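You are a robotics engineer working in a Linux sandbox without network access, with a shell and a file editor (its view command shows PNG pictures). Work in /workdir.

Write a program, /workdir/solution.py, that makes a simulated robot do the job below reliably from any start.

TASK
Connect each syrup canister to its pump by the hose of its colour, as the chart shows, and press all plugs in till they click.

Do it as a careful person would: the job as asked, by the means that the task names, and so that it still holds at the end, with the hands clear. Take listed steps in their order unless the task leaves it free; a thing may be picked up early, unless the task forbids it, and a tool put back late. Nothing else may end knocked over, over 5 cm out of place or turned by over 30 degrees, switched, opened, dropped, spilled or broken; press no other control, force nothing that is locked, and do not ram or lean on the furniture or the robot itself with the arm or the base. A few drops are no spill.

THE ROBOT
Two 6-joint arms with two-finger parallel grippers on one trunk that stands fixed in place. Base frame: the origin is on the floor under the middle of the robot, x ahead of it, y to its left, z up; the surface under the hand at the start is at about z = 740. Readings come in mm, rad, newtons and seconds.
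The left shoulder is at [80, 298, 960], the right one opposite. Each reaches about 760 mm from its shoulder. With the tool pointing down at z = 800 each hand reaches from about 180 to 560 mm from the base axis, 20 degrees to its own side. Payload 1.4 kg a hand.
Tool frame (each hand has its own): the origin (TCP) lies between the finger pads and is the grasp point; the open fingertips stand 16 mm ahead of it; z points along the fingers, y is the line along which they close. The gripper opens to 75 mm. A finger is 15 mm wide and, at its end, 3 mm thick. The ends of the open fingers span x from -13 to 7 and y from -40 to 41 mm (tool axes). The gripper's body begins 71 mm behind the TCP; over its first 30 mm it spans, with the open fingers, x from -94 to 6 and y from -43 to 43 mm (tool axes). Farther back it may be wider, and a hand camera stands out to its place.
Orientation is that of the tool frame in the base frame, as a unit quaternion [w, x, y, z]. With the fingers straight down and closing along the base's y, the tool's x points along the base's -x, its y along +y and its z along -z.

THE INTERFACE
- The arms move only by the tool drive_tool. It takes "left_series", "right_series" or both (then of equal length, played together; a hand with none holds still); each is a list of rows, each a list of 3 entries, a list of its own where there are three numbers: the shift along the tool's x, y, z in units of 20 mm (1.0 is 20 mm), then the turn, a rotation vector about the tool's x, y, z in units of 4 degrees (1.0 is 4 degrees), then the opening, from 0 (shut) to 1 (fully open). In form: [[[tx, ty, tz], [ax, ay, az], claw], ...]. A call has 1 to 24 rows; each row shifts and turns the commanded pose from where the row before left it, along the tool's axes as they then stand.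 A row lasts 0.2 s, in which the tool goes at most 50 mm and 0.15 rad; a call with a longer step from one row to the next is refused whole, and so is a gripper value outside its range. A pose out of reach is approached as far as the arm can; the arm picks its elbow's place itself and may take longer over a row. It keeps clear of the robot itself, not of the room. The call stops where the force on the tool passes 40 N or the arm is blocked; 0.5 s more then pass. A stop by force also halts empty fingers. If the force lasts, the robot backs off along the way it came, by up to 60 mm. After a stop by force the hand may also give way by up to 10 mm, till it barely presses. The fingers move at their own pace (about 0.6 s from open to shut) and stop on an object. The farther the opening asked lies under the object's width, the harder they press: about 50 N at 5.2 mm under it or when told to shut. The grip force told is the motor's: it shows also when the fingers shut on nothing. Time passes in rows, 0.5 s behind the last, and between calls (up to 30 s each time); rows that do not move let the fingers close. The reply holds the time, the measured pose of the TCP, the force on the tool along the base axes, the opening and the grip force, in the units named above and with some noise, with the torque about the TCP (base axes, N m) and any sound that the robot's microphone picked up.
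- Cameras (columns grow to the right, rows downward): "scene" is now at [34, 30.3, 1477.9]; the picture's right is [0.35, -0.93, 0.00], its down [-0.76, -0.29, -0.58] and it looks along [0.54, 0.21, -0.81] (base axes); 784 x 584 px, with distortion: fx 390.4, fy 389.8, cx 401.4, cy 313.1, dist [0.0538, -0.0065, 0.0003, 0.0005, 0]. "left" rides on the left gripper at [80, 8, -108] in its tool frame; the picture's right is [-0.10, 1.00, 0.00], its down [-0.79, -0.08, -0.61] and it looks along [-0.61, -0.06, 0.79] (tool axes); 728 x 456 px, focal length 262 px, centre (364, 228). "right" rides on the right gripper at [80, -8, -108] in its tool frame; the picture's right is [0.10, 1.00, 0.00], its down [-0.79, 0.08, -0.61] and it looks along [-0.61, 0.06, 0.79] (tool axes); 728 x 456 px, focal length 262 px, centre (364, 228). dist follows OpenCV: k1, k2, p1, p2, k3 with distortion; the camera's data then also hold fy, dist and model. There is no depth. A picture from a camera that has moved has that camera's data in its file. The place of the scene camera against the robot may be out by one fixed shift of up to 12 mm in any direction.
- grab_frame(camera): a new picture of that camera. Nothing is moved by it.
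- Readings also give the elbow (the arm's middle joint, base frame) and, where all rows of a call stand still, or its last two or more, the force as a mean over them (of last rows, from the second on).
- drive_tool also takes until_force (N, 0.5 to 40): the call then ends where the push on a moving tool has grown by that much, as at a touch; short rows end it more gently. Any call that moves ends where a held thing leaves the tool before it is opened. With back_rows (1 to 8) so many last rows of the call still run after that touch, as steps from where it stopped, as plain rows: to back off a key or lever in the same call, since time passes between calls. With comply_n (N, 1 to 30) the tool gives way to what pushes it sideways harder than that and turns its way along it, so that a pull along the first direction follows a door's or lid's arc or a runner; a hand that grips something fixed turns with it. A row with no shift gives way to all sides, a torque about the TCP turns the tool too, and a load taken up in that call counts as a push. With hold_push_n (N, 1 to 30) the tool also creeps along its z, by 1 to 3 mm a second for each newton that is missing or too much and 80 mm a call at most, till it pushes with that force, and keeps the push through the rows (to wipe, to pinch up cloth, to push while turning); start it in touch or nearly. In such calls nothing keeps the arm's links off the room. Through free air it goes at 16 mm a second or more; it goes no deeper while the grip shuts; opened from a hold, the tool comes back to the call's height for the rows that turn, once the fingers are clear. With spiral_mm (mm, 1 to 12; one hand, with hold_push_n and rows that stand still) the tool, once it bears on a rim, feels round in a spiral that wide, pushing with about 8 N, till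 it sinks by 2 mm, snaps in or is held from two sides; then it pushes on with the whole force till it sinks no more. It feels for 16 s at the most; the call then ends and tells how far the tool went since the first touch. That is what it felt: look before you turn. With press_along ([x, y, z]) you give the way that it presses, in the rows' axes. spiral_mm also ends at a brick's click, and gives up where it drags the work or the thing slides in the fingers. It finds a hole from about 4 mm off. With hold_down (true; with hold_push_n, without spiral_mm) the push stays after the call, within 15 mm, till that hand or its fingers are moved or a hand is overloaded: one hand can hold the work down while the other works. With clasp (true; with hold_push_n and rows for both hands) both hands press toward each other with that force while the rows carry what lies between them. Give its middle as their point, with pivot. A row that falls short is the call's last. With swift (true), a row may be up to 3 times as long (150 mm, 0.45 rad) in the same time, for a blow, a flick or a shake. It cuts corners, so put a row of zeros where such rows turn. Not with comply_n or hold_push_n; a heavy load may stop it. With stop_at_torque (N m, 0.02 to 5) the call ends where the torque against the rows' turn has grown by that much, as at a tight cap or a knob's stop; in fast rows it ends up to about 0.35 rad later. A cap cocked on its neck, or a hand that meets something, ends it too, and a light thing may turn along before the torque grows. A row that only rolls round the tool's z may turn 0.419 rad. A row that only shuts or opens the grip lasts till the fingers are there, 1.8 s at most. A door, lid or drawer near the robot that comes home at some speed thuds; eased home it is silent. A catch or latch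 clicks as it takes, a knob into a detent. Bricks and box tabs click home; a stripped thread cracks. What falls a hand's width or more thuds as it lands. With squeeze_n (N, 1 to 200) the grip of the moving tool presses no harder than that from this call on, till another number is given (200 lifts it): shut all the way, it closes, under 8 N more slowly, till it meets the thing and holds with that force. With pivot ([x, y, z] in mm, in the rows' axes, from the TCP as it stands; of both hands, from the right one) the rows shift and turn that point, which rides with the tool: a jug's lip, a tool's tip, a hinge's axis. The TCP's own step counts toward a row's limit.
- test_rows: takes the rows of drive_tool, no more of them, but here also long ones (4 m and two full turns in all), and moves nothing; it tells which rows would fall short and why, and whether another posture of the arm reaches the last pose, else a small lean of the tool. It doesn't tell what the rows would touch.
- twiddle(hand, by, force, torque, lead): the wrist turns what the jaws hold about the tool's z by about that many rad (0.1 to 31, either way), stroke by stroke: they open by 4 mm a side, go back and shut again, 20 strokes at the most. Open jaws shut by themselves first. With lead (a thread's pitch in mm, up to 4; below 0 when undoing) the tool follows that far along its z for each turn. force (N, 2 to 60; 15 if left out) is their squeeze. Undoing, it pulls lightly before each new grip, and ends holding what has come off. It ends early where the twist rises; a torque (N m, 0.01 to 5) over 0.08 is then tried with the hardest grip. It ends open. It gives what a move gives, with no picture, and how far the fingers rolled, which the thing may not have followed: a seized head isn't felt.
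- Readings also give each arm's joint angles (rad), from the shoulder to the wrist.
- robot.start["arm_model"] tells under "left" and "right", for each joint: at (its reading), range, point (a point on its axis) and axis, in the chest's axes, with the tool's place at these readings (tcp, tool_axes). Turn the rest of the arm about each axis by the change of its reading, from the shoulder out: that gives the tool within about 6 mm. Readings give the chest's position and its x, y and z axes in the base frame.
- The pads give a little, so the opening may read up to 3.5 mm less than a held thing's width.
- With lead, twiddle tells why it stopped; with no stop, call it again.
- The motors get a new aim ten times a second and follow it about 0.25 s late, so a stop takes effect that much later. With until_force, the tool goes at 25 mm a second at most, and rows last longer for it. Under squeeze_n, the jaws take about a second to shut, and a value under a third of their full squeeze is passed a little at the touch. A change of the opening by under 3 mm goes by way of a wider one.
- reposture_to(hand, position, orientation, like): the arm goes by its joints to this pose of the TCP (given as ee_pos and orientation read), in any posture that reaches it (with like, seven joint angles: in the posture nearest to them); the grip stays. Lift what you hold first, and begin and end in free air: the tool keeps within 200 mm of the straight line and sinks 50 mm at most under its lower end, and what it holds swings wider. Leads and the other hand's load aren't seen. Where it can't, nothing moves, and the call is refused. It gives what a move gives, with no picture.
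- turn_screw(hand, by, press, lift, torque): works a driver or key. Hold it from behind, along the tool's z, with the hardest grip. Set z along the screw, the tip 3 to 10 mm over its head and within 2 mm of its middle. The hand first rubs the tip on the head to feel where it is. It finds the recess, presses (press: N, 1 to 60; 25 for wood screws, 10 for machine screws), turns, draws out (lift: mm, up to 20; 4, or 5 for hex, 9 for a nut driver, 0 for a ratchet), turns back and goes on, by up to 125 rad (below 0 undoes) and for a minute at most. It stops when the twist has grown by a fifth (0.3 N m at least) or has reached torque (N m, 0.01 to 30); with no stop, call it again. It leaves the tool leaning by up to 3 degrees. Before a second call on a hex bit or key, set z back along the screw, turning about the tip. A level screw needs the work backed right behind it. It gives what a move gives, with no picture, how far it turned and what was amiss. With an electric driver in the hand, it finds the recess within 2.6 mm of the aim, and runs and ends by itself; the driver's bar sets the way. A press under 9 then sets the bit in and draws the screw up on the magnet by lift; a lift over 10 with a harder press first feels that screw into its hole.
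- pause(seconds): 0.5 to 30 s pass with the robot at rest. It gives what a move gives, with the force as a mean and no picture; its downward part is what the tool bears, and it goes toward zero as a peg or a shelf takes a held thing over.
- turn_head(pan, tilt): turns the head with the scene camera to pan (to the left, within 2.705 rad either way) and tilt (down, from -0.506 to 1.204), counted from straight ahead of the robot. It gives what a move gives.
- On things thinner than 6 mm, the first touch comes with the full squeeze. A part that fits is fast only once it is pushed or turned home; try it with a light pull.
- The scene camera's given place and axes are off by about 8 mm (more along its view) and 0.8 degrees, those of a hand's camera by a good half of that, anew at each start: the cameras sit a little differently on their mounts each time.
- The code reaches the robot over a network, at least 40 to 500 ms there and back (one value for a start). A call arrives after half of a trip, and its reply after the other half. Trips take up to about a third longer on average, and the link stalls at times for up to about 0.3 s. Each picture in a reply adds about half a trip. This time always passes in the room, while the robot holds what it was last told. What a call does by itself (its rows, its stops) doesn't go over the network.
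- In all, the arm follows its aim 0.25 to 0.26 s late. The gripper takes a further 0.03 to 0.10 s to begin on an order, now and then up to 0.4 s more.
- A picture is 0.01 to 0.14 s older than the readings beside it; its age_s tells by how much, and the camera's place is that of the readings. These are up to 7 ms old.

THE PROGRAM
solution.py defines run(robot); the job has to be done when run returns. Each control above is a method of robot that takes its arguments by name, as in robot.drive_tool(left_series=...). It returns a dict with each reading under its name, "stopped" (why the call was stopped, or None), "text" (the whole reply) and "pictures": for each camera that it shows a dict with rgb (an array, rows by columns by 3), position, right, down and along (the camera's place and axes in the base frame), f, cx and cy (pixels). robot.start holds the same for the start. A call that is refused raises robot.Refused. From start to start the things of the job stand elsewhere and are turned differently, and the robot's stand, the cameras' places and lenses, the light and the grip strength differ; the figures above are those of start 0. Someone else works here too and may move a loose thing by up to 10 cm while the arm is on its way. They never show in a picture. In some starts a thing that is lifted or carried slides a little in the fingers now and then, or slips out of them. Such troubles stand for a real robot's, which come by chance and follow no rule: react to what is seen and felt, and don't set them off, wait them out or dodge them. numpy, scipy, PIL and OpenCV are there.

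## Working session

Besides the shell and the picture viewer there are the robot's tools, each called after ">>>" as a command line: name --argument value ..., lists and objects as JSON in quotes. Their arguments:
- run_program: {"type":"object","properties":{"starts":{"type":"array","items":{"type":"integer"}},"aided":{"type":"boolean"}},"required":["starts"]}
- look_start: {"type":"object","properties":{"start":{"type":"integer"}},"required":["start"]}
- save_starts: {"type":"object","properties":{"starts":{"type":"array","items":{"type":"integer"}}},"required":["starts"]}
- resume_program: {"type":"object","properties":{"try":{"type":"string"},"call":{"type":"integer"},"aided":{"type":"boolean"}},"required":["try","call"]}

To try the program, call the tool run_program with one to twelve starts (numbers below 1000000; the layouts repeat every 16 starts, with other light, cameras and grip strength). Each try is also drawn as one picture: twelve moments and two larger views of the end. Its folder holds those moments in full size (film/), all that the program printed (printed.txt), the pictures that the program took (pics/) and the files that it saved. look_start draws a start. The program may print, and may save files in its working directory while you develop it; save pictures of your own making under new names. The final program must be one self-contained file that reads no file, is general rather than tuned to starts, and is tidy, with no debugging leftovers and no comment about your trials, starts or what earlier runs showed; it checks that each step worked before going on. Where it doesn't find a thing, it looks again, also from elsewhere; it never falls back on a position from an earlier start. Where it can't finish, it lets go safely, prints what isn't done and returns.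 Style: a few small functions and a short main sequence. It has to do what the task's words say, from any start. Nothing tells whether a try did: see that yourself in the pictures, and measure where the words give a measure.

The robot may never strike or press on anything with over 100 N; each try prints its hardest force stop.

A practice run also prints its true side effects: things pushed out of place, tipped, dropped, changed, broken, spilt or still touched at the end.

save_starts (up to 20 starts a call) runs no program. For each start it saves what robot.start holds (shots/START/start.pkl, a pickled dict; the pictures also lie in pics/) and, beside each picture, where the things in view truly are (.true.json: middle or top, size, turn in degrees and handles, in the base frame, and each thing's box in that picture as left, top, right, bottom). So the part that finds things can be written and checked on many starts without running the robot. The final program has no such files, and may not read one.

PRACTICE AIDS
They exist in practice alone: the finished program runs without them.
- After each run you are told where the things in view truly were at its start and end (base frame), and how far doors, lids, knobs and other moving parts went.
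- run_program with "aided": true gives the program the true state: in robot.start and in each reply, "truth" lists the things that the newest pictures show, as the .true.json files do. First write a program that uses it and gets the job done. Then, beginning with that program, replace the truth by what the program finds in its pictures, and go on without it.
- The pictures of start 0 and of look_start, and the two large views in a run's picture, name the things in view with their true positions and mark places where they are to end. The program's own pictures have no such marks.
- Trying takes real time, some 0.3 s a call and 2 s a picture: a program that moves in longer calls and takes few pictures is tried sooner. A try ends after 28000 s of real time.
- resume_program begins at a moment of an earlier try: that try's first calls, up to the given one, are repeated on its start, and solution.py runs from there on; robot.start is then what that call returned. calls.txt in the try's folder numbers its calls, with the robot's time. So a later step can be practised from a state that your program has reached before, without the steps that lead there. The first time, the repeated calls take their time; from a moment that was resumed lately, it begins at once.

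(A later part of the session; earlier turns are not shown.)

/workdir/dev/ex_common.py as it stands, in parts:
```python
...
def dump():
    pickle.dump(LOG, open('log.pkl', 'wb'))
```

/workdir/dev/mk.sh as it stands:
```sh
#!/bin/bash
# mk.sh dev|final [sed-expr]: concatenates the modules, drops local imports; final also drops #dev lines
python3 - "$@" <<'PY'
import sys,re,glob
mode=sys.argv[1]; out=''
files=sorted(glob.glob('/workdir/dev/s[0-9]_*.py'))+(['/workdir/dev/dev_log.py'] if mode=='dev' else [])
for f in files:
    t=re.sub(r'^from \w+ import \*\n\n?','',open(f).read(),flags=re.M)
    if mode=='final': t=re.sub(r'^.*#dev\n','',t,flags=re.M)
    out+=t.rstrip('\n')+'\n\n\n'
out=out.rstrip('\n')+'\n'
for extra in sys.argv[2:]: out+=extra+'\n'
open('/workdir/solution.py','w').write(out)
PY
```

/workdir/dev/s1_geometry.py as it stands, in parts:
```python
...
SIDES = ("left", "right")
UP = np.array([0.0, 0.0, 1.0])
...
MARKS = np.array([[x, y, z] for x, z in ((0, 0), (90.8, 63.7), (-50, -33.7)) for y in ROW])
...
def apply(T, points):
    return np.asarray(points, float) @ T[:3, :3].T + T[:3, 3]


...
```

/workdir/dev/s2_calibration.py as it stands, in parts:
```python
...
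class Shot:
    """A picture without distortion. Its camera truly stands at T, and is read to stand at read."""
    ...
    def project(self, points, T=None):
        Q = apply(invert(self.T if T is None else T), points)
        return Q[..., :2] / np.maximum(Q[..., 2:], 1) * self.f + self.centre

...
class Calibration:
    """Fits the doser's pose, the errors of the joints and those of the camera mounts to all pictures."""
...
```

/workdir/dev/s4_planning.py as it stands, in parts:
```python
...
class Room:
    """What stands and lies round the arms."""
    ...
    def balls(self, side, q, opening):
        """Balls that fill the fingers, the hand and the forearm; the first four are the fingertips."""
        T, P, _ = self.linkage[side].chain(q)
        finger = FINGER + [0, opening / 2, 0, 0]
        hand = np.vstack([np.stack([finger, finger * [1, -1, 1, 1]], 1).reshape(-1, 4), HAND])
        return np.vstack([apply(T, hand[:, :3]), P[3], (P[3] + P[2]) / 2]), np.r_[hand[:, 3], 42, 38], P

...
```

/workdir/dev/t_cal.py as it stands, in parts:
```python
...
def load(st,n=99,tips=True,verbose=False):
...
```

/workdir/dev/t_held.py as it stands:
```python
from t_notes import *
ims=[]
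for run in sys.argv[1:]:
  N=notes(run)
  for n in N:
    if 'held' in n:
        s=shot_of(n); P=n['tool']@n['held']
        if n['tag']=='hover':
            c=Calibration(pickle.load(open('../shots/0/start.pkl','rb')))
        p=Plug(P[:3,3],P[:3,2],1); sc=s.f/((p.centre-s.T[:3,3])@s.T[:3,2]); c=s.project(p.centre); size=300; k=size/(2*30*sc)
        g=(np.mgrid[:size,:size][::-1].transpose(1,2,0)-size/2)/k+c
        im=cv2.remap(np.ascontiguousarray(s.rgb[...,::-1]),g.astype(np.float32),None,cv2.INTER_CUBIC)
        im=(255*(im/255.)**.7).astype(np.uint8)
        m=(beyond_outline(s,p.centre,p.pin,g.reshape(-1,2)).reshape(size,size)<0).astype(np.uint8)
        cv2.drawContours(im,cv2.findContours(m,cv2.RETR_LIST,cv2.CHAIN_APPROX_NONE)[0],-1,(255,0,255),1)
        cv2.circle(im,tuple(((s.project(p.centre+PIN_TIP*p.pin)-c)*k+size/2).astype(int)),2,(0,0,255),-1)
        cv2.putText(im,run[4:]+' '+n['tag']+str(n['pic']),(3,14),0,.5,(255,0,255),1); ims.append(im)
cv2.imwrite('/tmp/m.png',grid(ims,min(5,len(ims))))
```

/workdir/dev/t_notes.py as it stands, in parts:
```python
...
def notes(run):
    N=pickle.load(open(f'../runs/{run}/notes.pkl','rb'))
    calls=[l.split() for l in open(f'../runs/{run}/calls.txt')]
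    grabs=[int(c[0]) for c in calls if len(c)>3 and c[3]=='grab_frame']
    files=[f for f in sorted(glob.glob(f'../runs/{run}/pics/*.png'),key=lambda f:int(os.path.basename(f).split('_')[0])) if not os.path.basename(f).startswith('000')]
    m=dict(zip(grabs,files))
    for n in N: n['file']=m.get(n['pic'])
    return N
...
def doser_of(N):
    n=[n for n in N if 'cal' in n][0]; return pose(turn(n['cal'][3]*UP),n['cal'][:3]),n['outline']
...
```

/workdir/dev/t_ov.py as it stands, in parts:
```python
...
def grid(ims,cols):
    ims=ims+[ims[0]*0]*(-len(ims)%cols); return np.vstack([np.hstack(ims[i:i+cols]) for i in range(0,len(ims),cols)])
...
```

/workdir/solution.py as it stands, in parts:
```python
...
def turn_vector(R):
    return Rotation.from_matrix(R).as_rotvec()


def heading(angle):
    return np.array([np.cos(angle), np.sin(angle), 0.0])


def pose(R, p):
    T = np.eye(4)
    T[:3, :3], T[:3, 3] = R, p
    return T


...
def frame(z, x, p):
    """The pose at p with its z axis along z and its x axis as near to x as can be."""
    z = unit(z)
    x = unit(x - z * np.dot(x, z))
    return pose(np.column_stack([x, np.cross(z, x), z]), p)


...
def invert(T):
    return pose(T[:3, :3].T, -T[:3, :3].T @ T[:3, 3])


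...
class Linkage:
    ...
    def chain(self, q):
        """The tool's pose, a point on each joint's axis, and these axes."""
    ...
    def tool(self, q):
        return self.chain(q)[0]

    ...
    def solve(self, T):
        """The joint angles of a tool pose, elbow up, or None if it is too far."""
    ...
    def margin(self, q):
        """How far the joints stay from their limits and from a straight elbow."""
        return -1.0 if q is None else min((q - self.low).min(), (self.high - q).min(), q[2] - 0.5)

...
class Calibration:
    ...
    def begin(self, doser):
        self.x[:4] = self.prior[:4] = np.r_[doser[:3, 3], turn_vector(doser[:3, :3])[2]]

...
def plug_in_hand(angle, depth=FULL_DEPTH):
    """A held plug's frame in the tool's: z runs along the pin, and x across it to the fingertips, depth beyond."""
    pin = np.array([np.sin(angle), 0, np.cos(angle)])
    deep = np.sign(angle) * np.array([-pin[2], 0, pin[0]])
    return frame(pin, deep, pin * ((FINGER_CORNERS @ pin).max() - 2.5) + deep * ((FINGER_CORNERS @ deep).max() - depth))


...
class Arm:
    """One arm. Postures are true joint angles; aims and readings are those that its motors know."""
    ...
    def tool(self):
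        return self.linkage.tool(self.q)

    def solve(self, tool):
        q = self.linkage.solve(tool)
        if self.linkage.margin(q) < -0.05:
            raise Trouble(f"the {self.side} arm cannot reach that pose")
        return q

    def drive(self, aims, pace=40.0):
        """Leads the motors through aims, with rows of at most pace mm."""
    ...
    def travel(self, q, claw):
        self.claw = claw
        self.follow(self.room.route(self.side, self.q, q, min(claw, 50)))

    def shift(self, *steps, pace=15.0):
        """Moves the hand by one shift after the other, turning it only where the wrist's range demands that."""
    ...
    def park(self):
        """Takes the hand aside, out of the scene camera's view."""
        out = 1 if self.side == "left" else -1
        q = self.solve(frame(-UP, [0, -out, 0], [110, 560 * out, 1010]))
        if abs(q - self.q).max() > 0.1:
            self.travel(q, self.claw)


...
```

View /tmp/m.png

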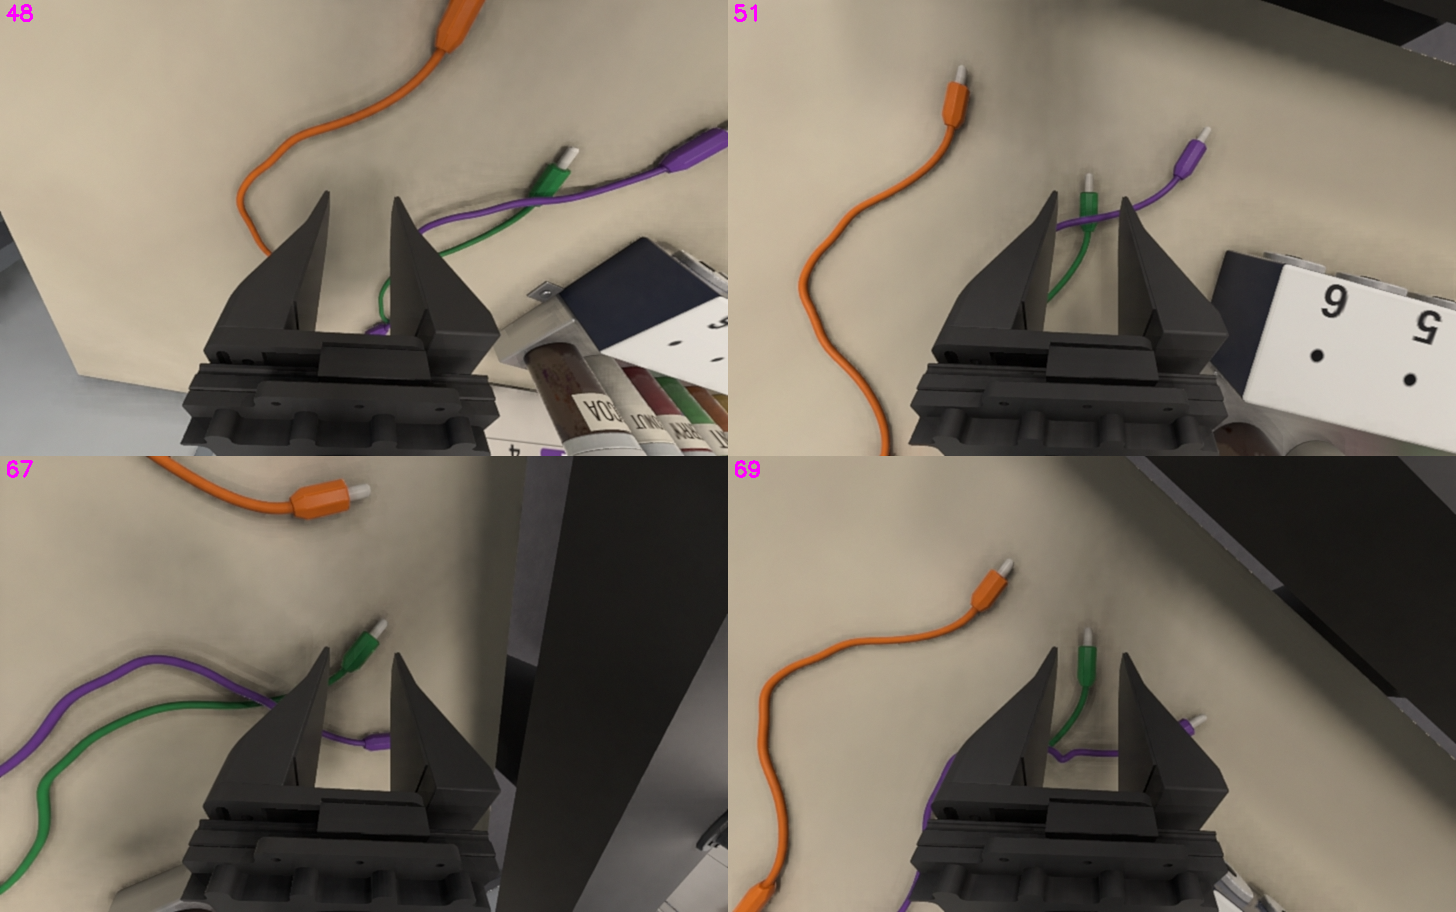

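View /workdir/runs/012_start5/film/04_88s.png

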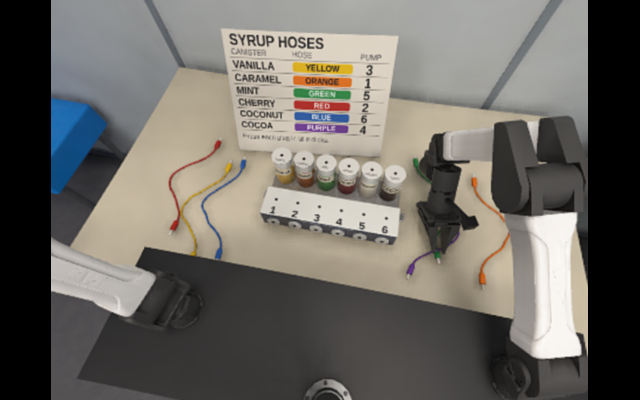

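```bash
cd /workdir/dev; cat > t_err.py <<'E'
from t_notes import *
import re
np.set_printoptions(precision=1,suppress=True,linewidth=200)
for run in sys.argv[1:]:
    N=notes(run); D,out=doser_of(N)
    txt=open(f'../runs/{run}/printed.txt').read().split('\n')
    for i,n in enumerate(N):
        if n['tag']=='hover':
            P=n['tool']@n['held']
            def tr(m): return [t for t in m['truth'] or [] if t['name']==n['colour']+' hose plug']
            t=min(tr(n),key=lambda t:np.linalg.norm(np.array(t['centre'])-P[:3,3]))
            S=apply(D,MARKS[:12]); k=np.linalg.norm(S-(P[:3,3]-52*UP),axis=1).argmin()
            later=[u for m in N[i+1:i+3] for u in tr(m) if u['tilt']<6 and np.linalg.norm(np.array(u['centre'])-t['centre']+45*UP)<15]
            if not later: continue
            est=P[:3,3]-S[k]-7.5*UP; true=np.array(t['centre'])-later[0]['centre']
            line=[l for l in txt if ' p%d press'%n['pic'] in l]; line=[l for l in line if 'True' in l] or line
            print(run,n['colour'],k,'bearing %.0f'%np.degrees(np.arctan2(P[1,0],P[0,0])),'est',est,'true',true,'err',true-est,'tilt',t['tilt'],t['yaw'],'est pin',P[:3,2]*57,line[-1].split('press')[1][:26])
E
python3 t_err.py 011_start8 012_start8 012_start3 012_start5
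cat > /tmp/b.py <<'E'
import sys; sys.path.insert(0,'/workdir/dev')
from t_notes import *
ims=[]
for st in (0,3,5,8,9,12):
    start=pickle.load(open(f'../shots/{st}/start.pkl','rb')); c=Calibration(start); room=Room(c)
    s=Shot('scene',start['pictures']['scene']); im=cv2.resize((255*(s.rgb[...,::-1]/255.)**.55).astype(np.uint8),None,fx=2,fy=2,interpolation=cv2.INTER_CUBIC)
    for side in SIDES:
        L=c.linkage[side]; C,R,P=room.balls(side,L.q0,75)
        for p,r in list(zip(C,R))[20:]:
            d=(p-s.T[:3,3])@s.T[:3,2]; cv2.circle(im,tuple((s.project(p)*2).astype(int)),int(2*r*s.f/d),(255,0,255),1)
        for p in P[2:]: cv2.circle(im,tuple((s.project(p)*2).astype(int)),4,(0,255,0),-1)
        w=(s.project(P[4])*2).astype(int); x0=np.clip(w[0]-220,0,im.shape[1]-440); y0=np.clip(w[1]-180,0,im.shape[0]-400)
        ims.append(im[y0:y0+400,x0:x0+440].copy())
cv2.imwrite('/tmp/m.png',grid(ims,4))
E
python3 /tmp/b.py
```

```text
011_start8 green 4 bearing 1 est [ 0.1  0.  43.9] true [-2.  0. 41.] err [-2.1 -0.  -2.9] tilt 3 -66.0 est pin [ -0.3   0.4 -57. ]  9 [ 0.15  1.97 12.63] [-2
011_start8 red 1 bearing 1 est [-0.1  2.9 46.6] true [-6.  2. 47.] err [-5.9 -0.9  0.4] tilt 6 -68.0 est pin [  0.  -0. -57.]  16 [ 5.13 -1.69 16.83] [-
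012_start8 green 4 bearing -0 est [-0.2 -2.9 46. ] true [-1. -2. 40.] err [-0.8  0.9 -6. ] tilt 4 -69.0 est pin [ -0.3   0.1 -57. ]  7 [0.91 1.36 6.9 ] [-9.4,
012_start8 green 8 bearing 1 est [-0.5 -0.4 48.8] true [-3.  0. 49.] err [-2.5  0.4  0.2] tilt 1 22.0 est pin [ -0.   0. -57.]  13 [ 2.2  -0.47 13.24] [-
012_start8 red 1 bearing 0 est [-0.3 -0.2 44.2] true [-2.  0. 45.] err [-1.7  0.2  0.8] tilt 2 -67.0 est pin [  0.   -0.2 -57. ]  9 [ 2.85 -0.26 13.65] [-3
012_start8 red 9 bearing -15 est [ 1.6  3.6 46.8] true [-1.  5. 48.] err [-2.6  1.4  1.2] tilt 2 174.0 est pin [  0.1  -0.1 -57. ]  11 [ 3.36 -0.8  13.78] [-
012_start3 green 4 bearing -0 est [ 1.6 -4.4 43.3] true [ 0. -3. 40.] err [-1.6  1.4 -3.3] tilt 1 -69.0 est pin [ -0.3  -0.1 -57. ]  11 [ 0.27 -1.85  9.99] [-
012_start3 green 8 bearing -0 est [ 1.  -4.6 45.3] true [ 2. -3. 42.] err [ 1.   1.6 -3.3] tilt 3 24.0 est pin [  0.1  -0.1 -57. ]  9 [-0.07 -0.7  11.32] [-4
012_start3 red 1 bearing -15 est [ 0.1 -0.9 44.9] true [ 0. -1. 41.] err [-0.1 -0.1 -3.9] tilt 4 -84.0 est pin [ -0.1   0.5 -57. ]  9 [ 1.78 -0.29 11.21] [-1
012_start5 red 1 bearing -0 est [-0.2 -0.1 43.1] true [ 0.  1. 40.] err [ 0.2  1.1 -3.1] tilt 2 -67.0 est pin [ -0.3  -0.3 -57. ]  22 [ 2.43 -0.04 10.2 ] [-
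```

View /tmp/m.png

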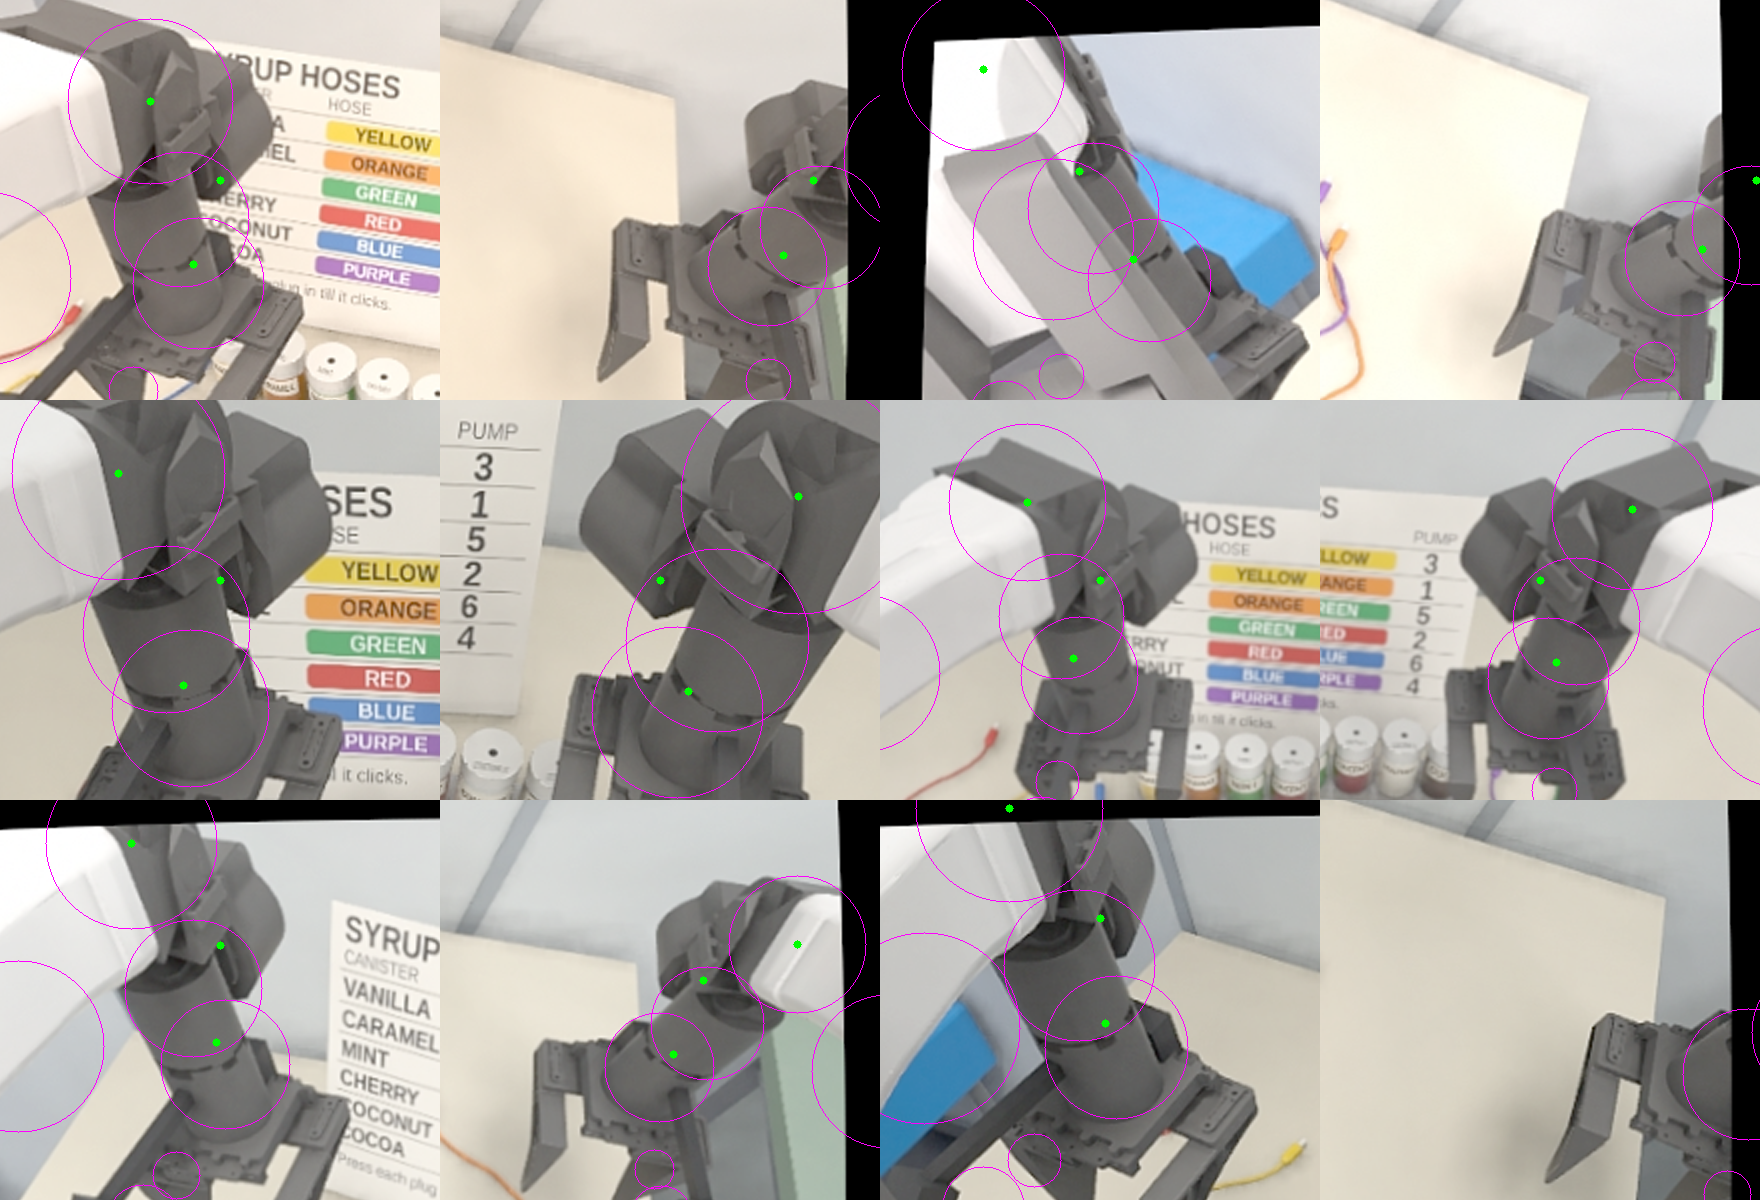

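```bash
cd /workdir/dev; python3 t_held.py 012_start8 012_start3 012_start5
```

```text
(no output)
```

View /tmp/m.png

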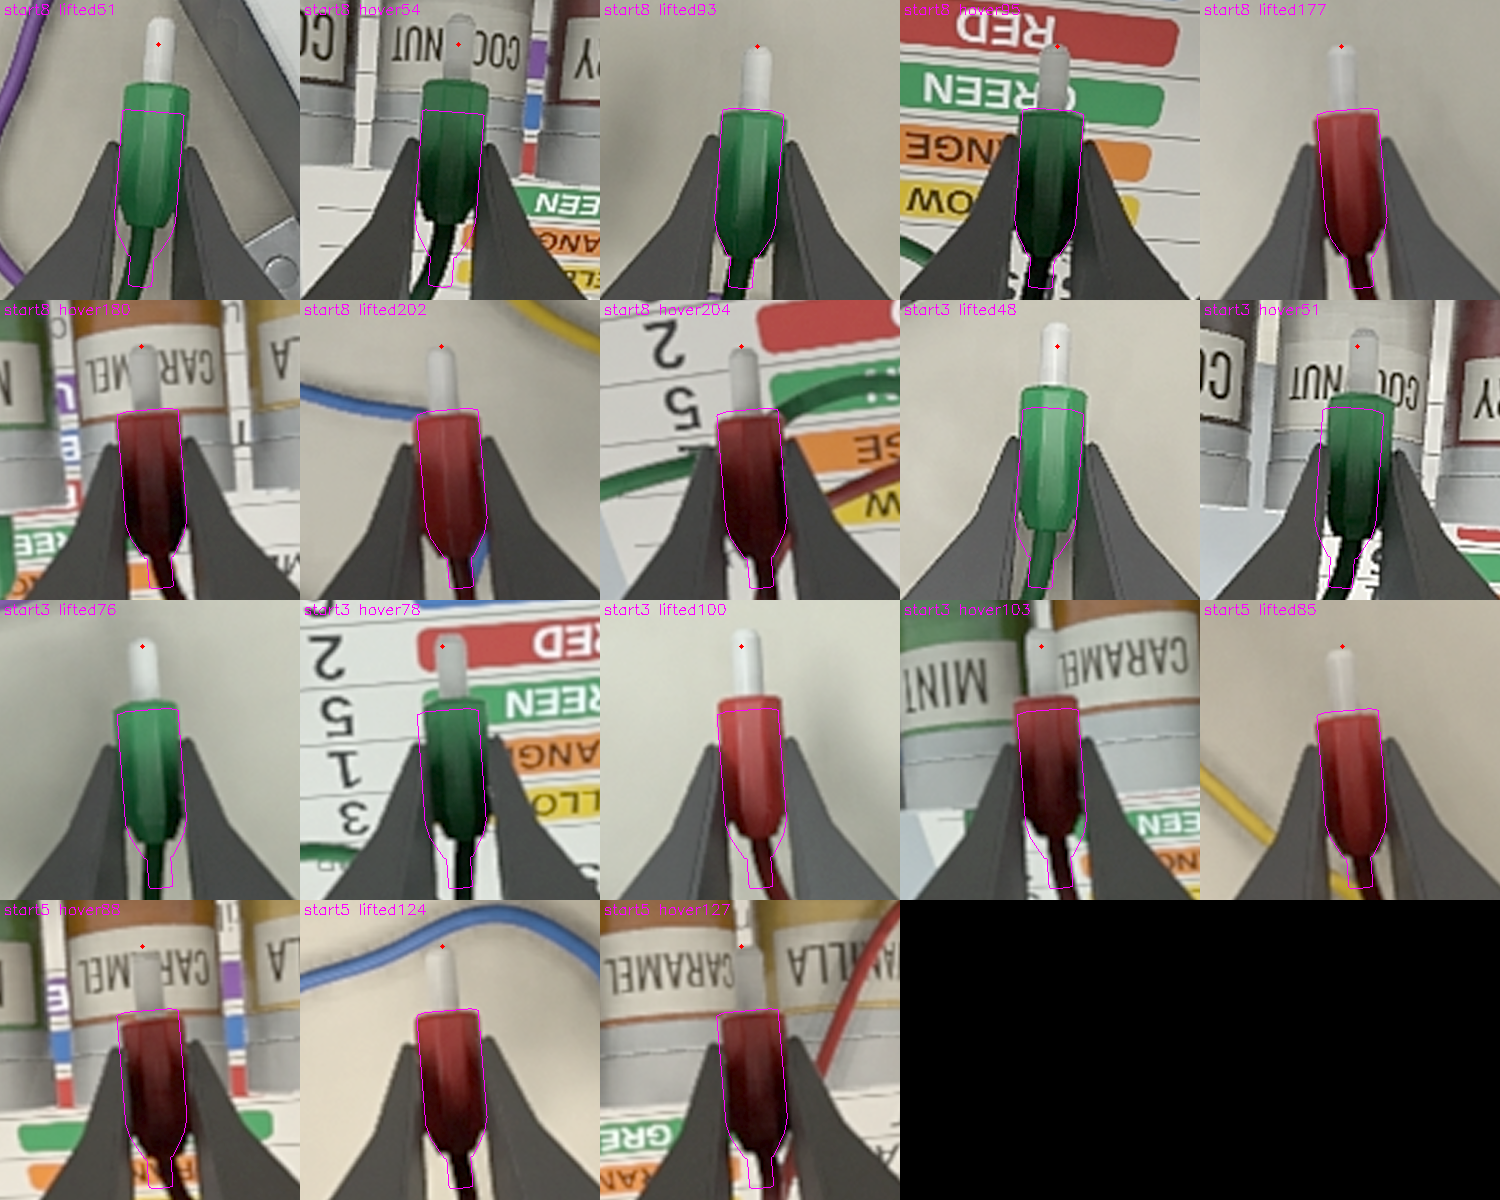

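```bash
cd /workdir/dev; cat > ex7.py <<'E'
def run(robot):
    import pickle
    cal=Calibration(robot.start); room=Room(cal); cal.begin(pose(np.eye(3),[900,0,800]))
    cal.x[10:]=0
    arm=Arm(robot,'left',room); L=arm.linkage
    other=Arm(robot,'right',room)
    for a in (arm,other): a.shift(max(0,1010-a.tool[2,3])*UP,pace=40)
    other.park()
    held=plug_in_hand(np.radians(55))
    q0=L.solve(frame(-UP,heading(0),[400,150,960])@invert(held))
    arm.travel(q0,30)
    fr=[]
    for q in (q0,L.solve(frame(-UP,heading(0),[500,0,960])@invert(held))):
      for amp in (0.06,0.06,0.03,0.015):
        for s in (1,-1):
            d=s*amp*np.array([1,1,-1,1,1,1])
            arm.drive([q+d,q],15); r=arm.reading-arm.aim
            arm.drive([q]); r2=arm.reading-arm.aim
            print('fr',amp,s,(r*1000).round(1),(r2*1000).round(1))
    arm.drive([q0])
    A=L.tool(arm.aim); rng=np.random.default_rng(1); out=[]
    while len(out)<500:
        b=rng.uniform(-0.9,0.9); ang=np.radians(rng.uniform(35,85))
        T=frame(-UP,heading(b),rng.uniform([270,-50,770],[400,450,900]))@invert(plug_in_hand(ang)); q=L.solve(T)
        if L.margin(q)<0.02: continue
        _,P,_=L.chain(q)
        if P[3][0]>260: continue
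        D=invert(A)@T
        r=robot.test_rows(left_series=[[list(D[:3,3]/20),list(np.degrees(turn_vector(D[:3,:3]))/4),0.2]])
        out.append((q,r['text']))
        if len(out)<25: print(q.round(2),r['text'][:400], list(r))
    pickle.dump(out,open('rows.pkl','wb'))
E
./mk.sh dev; cat ex7.py >> ../solution.py
```

```text
(no output)
```

>>> run_program --starts '[4]' --aided true

```text
start 4: the program ran to its end; ended at 244 s after 537 calls; force stops 0; side effects: none; picture: runs/013_start4/film.png
truly, at the start (base frame, mm): yellow hose middle [484.0, 476.0, 745.0]; yellow hose plug middle [357.0, 402.0, 747.0], turned -75.0 degrees; yellow hose plug middle [633.0, 477.0, 746.0], turned -75.0 degrees; orange hose middle [450.0, -223.0, 743.0]; orange hose plug middle [302.0, -214.0, 746.0], turned -78.0 degrees; orange hose plug middle [581.0, -156.0, 746.0], turned -78.0 degrees; green hose middle [372.0, 31.0, 743.0]; green hose plug middle [261.0, 128.0, 746.0], turned -116.0 degrees; green hose plug middle [517.0, 3.0, 746.0], turned -116.0 degrees; red hose middle [389.0, 598.0, 743.0]; red hose plug middle [245.0, 564.0, 746.0], turned -92.0 degrees; red hose plug middle [530.0, 554.0, 746.0], turned -92.0 degrees; blue hose middle [358.0, 478.0, 743.0]; blue hose plug middle [222.0, 421.0, 746.0], turned -83.0 degrees; blue hose plug middle [505.0, 456.0, 746.0], turned -83.0 degrees; purple hose middle [396.0, -116.0, 743.0]
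truly, at the end (base frame, mm): yellow hose middle [484.0, 476.0, 745.0]; yellow hose plug middle [357.0, 402.0, 747.0], turned -75.0 degrees; yellow hose plug middle [633.0, 477.0, 746.0], turned -75.0 degrees; orange hose middle [450.0, -223.0, 743.0]; orange hose plug middle [302.0, -214.0, 746.0], turned -78.0 degrees; orange hose plug middle [581.0, -156.0, 746.0], turned -78.0 degrees; green hose middle [372.0, 31.0, 743.0]; green hose plug middle [261.0, 128.0, 746.0], turned -116.0 degrees; green hose plug middle [517.0, 3.0, 746.0], turned -116.0 degrees; red hose middle [389.0, 598.0, 743.0]; red hose plug middle [245.0, 564.0, 746.0], turned -92.0 degrees; red hose plug middle [530.0, 554.0, 746.0], turned -92.0 degrees; blue hose middle [358.0, 478.0, 743.0]; blue hose plug middle [222.0, 421.0, 746.0], turned -83.0 degrees; blue hose plug middle [505.0, 456.0, 746.0], turned -83.0 degrees; purple hose middle [396.0, -116.0, 743.0]
ach', 'truth', 'pictures']
[ 0.27 -0.01  2.76 -0.61  1.26 -0.19] every row is in reach ['stopped', 'text', 'every row is in reach', 'truth', 'pictures']
[0.92 0.27 1.99 0.51 2.33 1.06] every row is in reach ['stopped', 'text', 'every row is in reach', 'truth', 'pictures']
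[1.15 0.7  1.61 0.75 2.33 1.46] left hand would fall short: row 1 (row 1: the arm would meet the robot's body; short by 37.0 mm and 0.052 rad; no clear posture reaches the last pose from here; it does with the tool turned by [-0.192, 0.122, -0.122] rad about the base axes) ['stopped', 'text', 'left hand would fall short', 'truth', 'pictures']
[ 0.62 -0.1   2.45  0.14  1.87  0.38] every row is in reach ['stopped', 'text', 'every row is in reach', 'truth', 'pictures']
[ 0.33 -0.25  2.72 -0.22  2.07  0.37] every row is in reach ['stopped', 'text', 'every row is in reach', 'truth', 'pictures']
[-1.07  0.18  2.71 -0.14  0.53 -1.13] left hand would fall short: row 1 (row 1: the arm would meet the robot's body; short by 130.0 mm and 0.105 rad; another posture of the arm reaches the last pose) ['stopped', 'text', 'left hand would fall short', 'truth', 'pictures']
[-0.37 -0.39  2.64  0.39  1.1  -0.68] every row is in reach ['stopped', 'text', 'every row is in reach', 'truth', 'pictures']
[-0.32 -0.22  2.85 -0.13  0.83 -0.74] every row is in reach ['stopped', 'text', 'every row is in reach', 'truth', 'pictures']
[ 0.94  0.45  2.78 -1.19  2.61  0.41] every row is in reach ['stopped', 'text', 'every row is in reach', 'truth', 'pictures']
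[ 0.89  0.03  2.6  -0.08  1.97  0.52] left hand would fall short: row 1 (row 1: the arm would meet the robot's body; short by 21.0 mm and 0.035 rad; no clear posture reaches the last pose from here; it does with the tool turned by [-0.087, 0.209, -0.122] rad about the base axes) ['stopped', 'text', 'left hand would fall short', 'truth', 'pictures']
[-0.39 -0.13  2.77 -0.48  0.93 -0.38] every row is in reach ['stopped', 'text', 'every row is in reach', 'truth', 'pictures']
[ 0.34  0.08  2.85 -0.76  2.28  0.42] every row is in reach ['stopped', 'text', 'every row is in reach', 'truth', 'pictures']
[ 0.94  0.09  2.75 -0.73  1.72  0.09] every row is in reach ['stopped', 'text', 'every row is in reach', 'truth', 'pictures']
[ 0.59  0.23  2.56 -0.14  2.32  0.9 ] every row is in reach ['stopped', 'text', 'every row is in reach', 'truth', 'pictures']
[ 0.11  0.06  2.98 -0.6   2.3   0.67] every row is in reach ['stopped', 'text', 'every row is in reach', 'truth', 'pictures']
```

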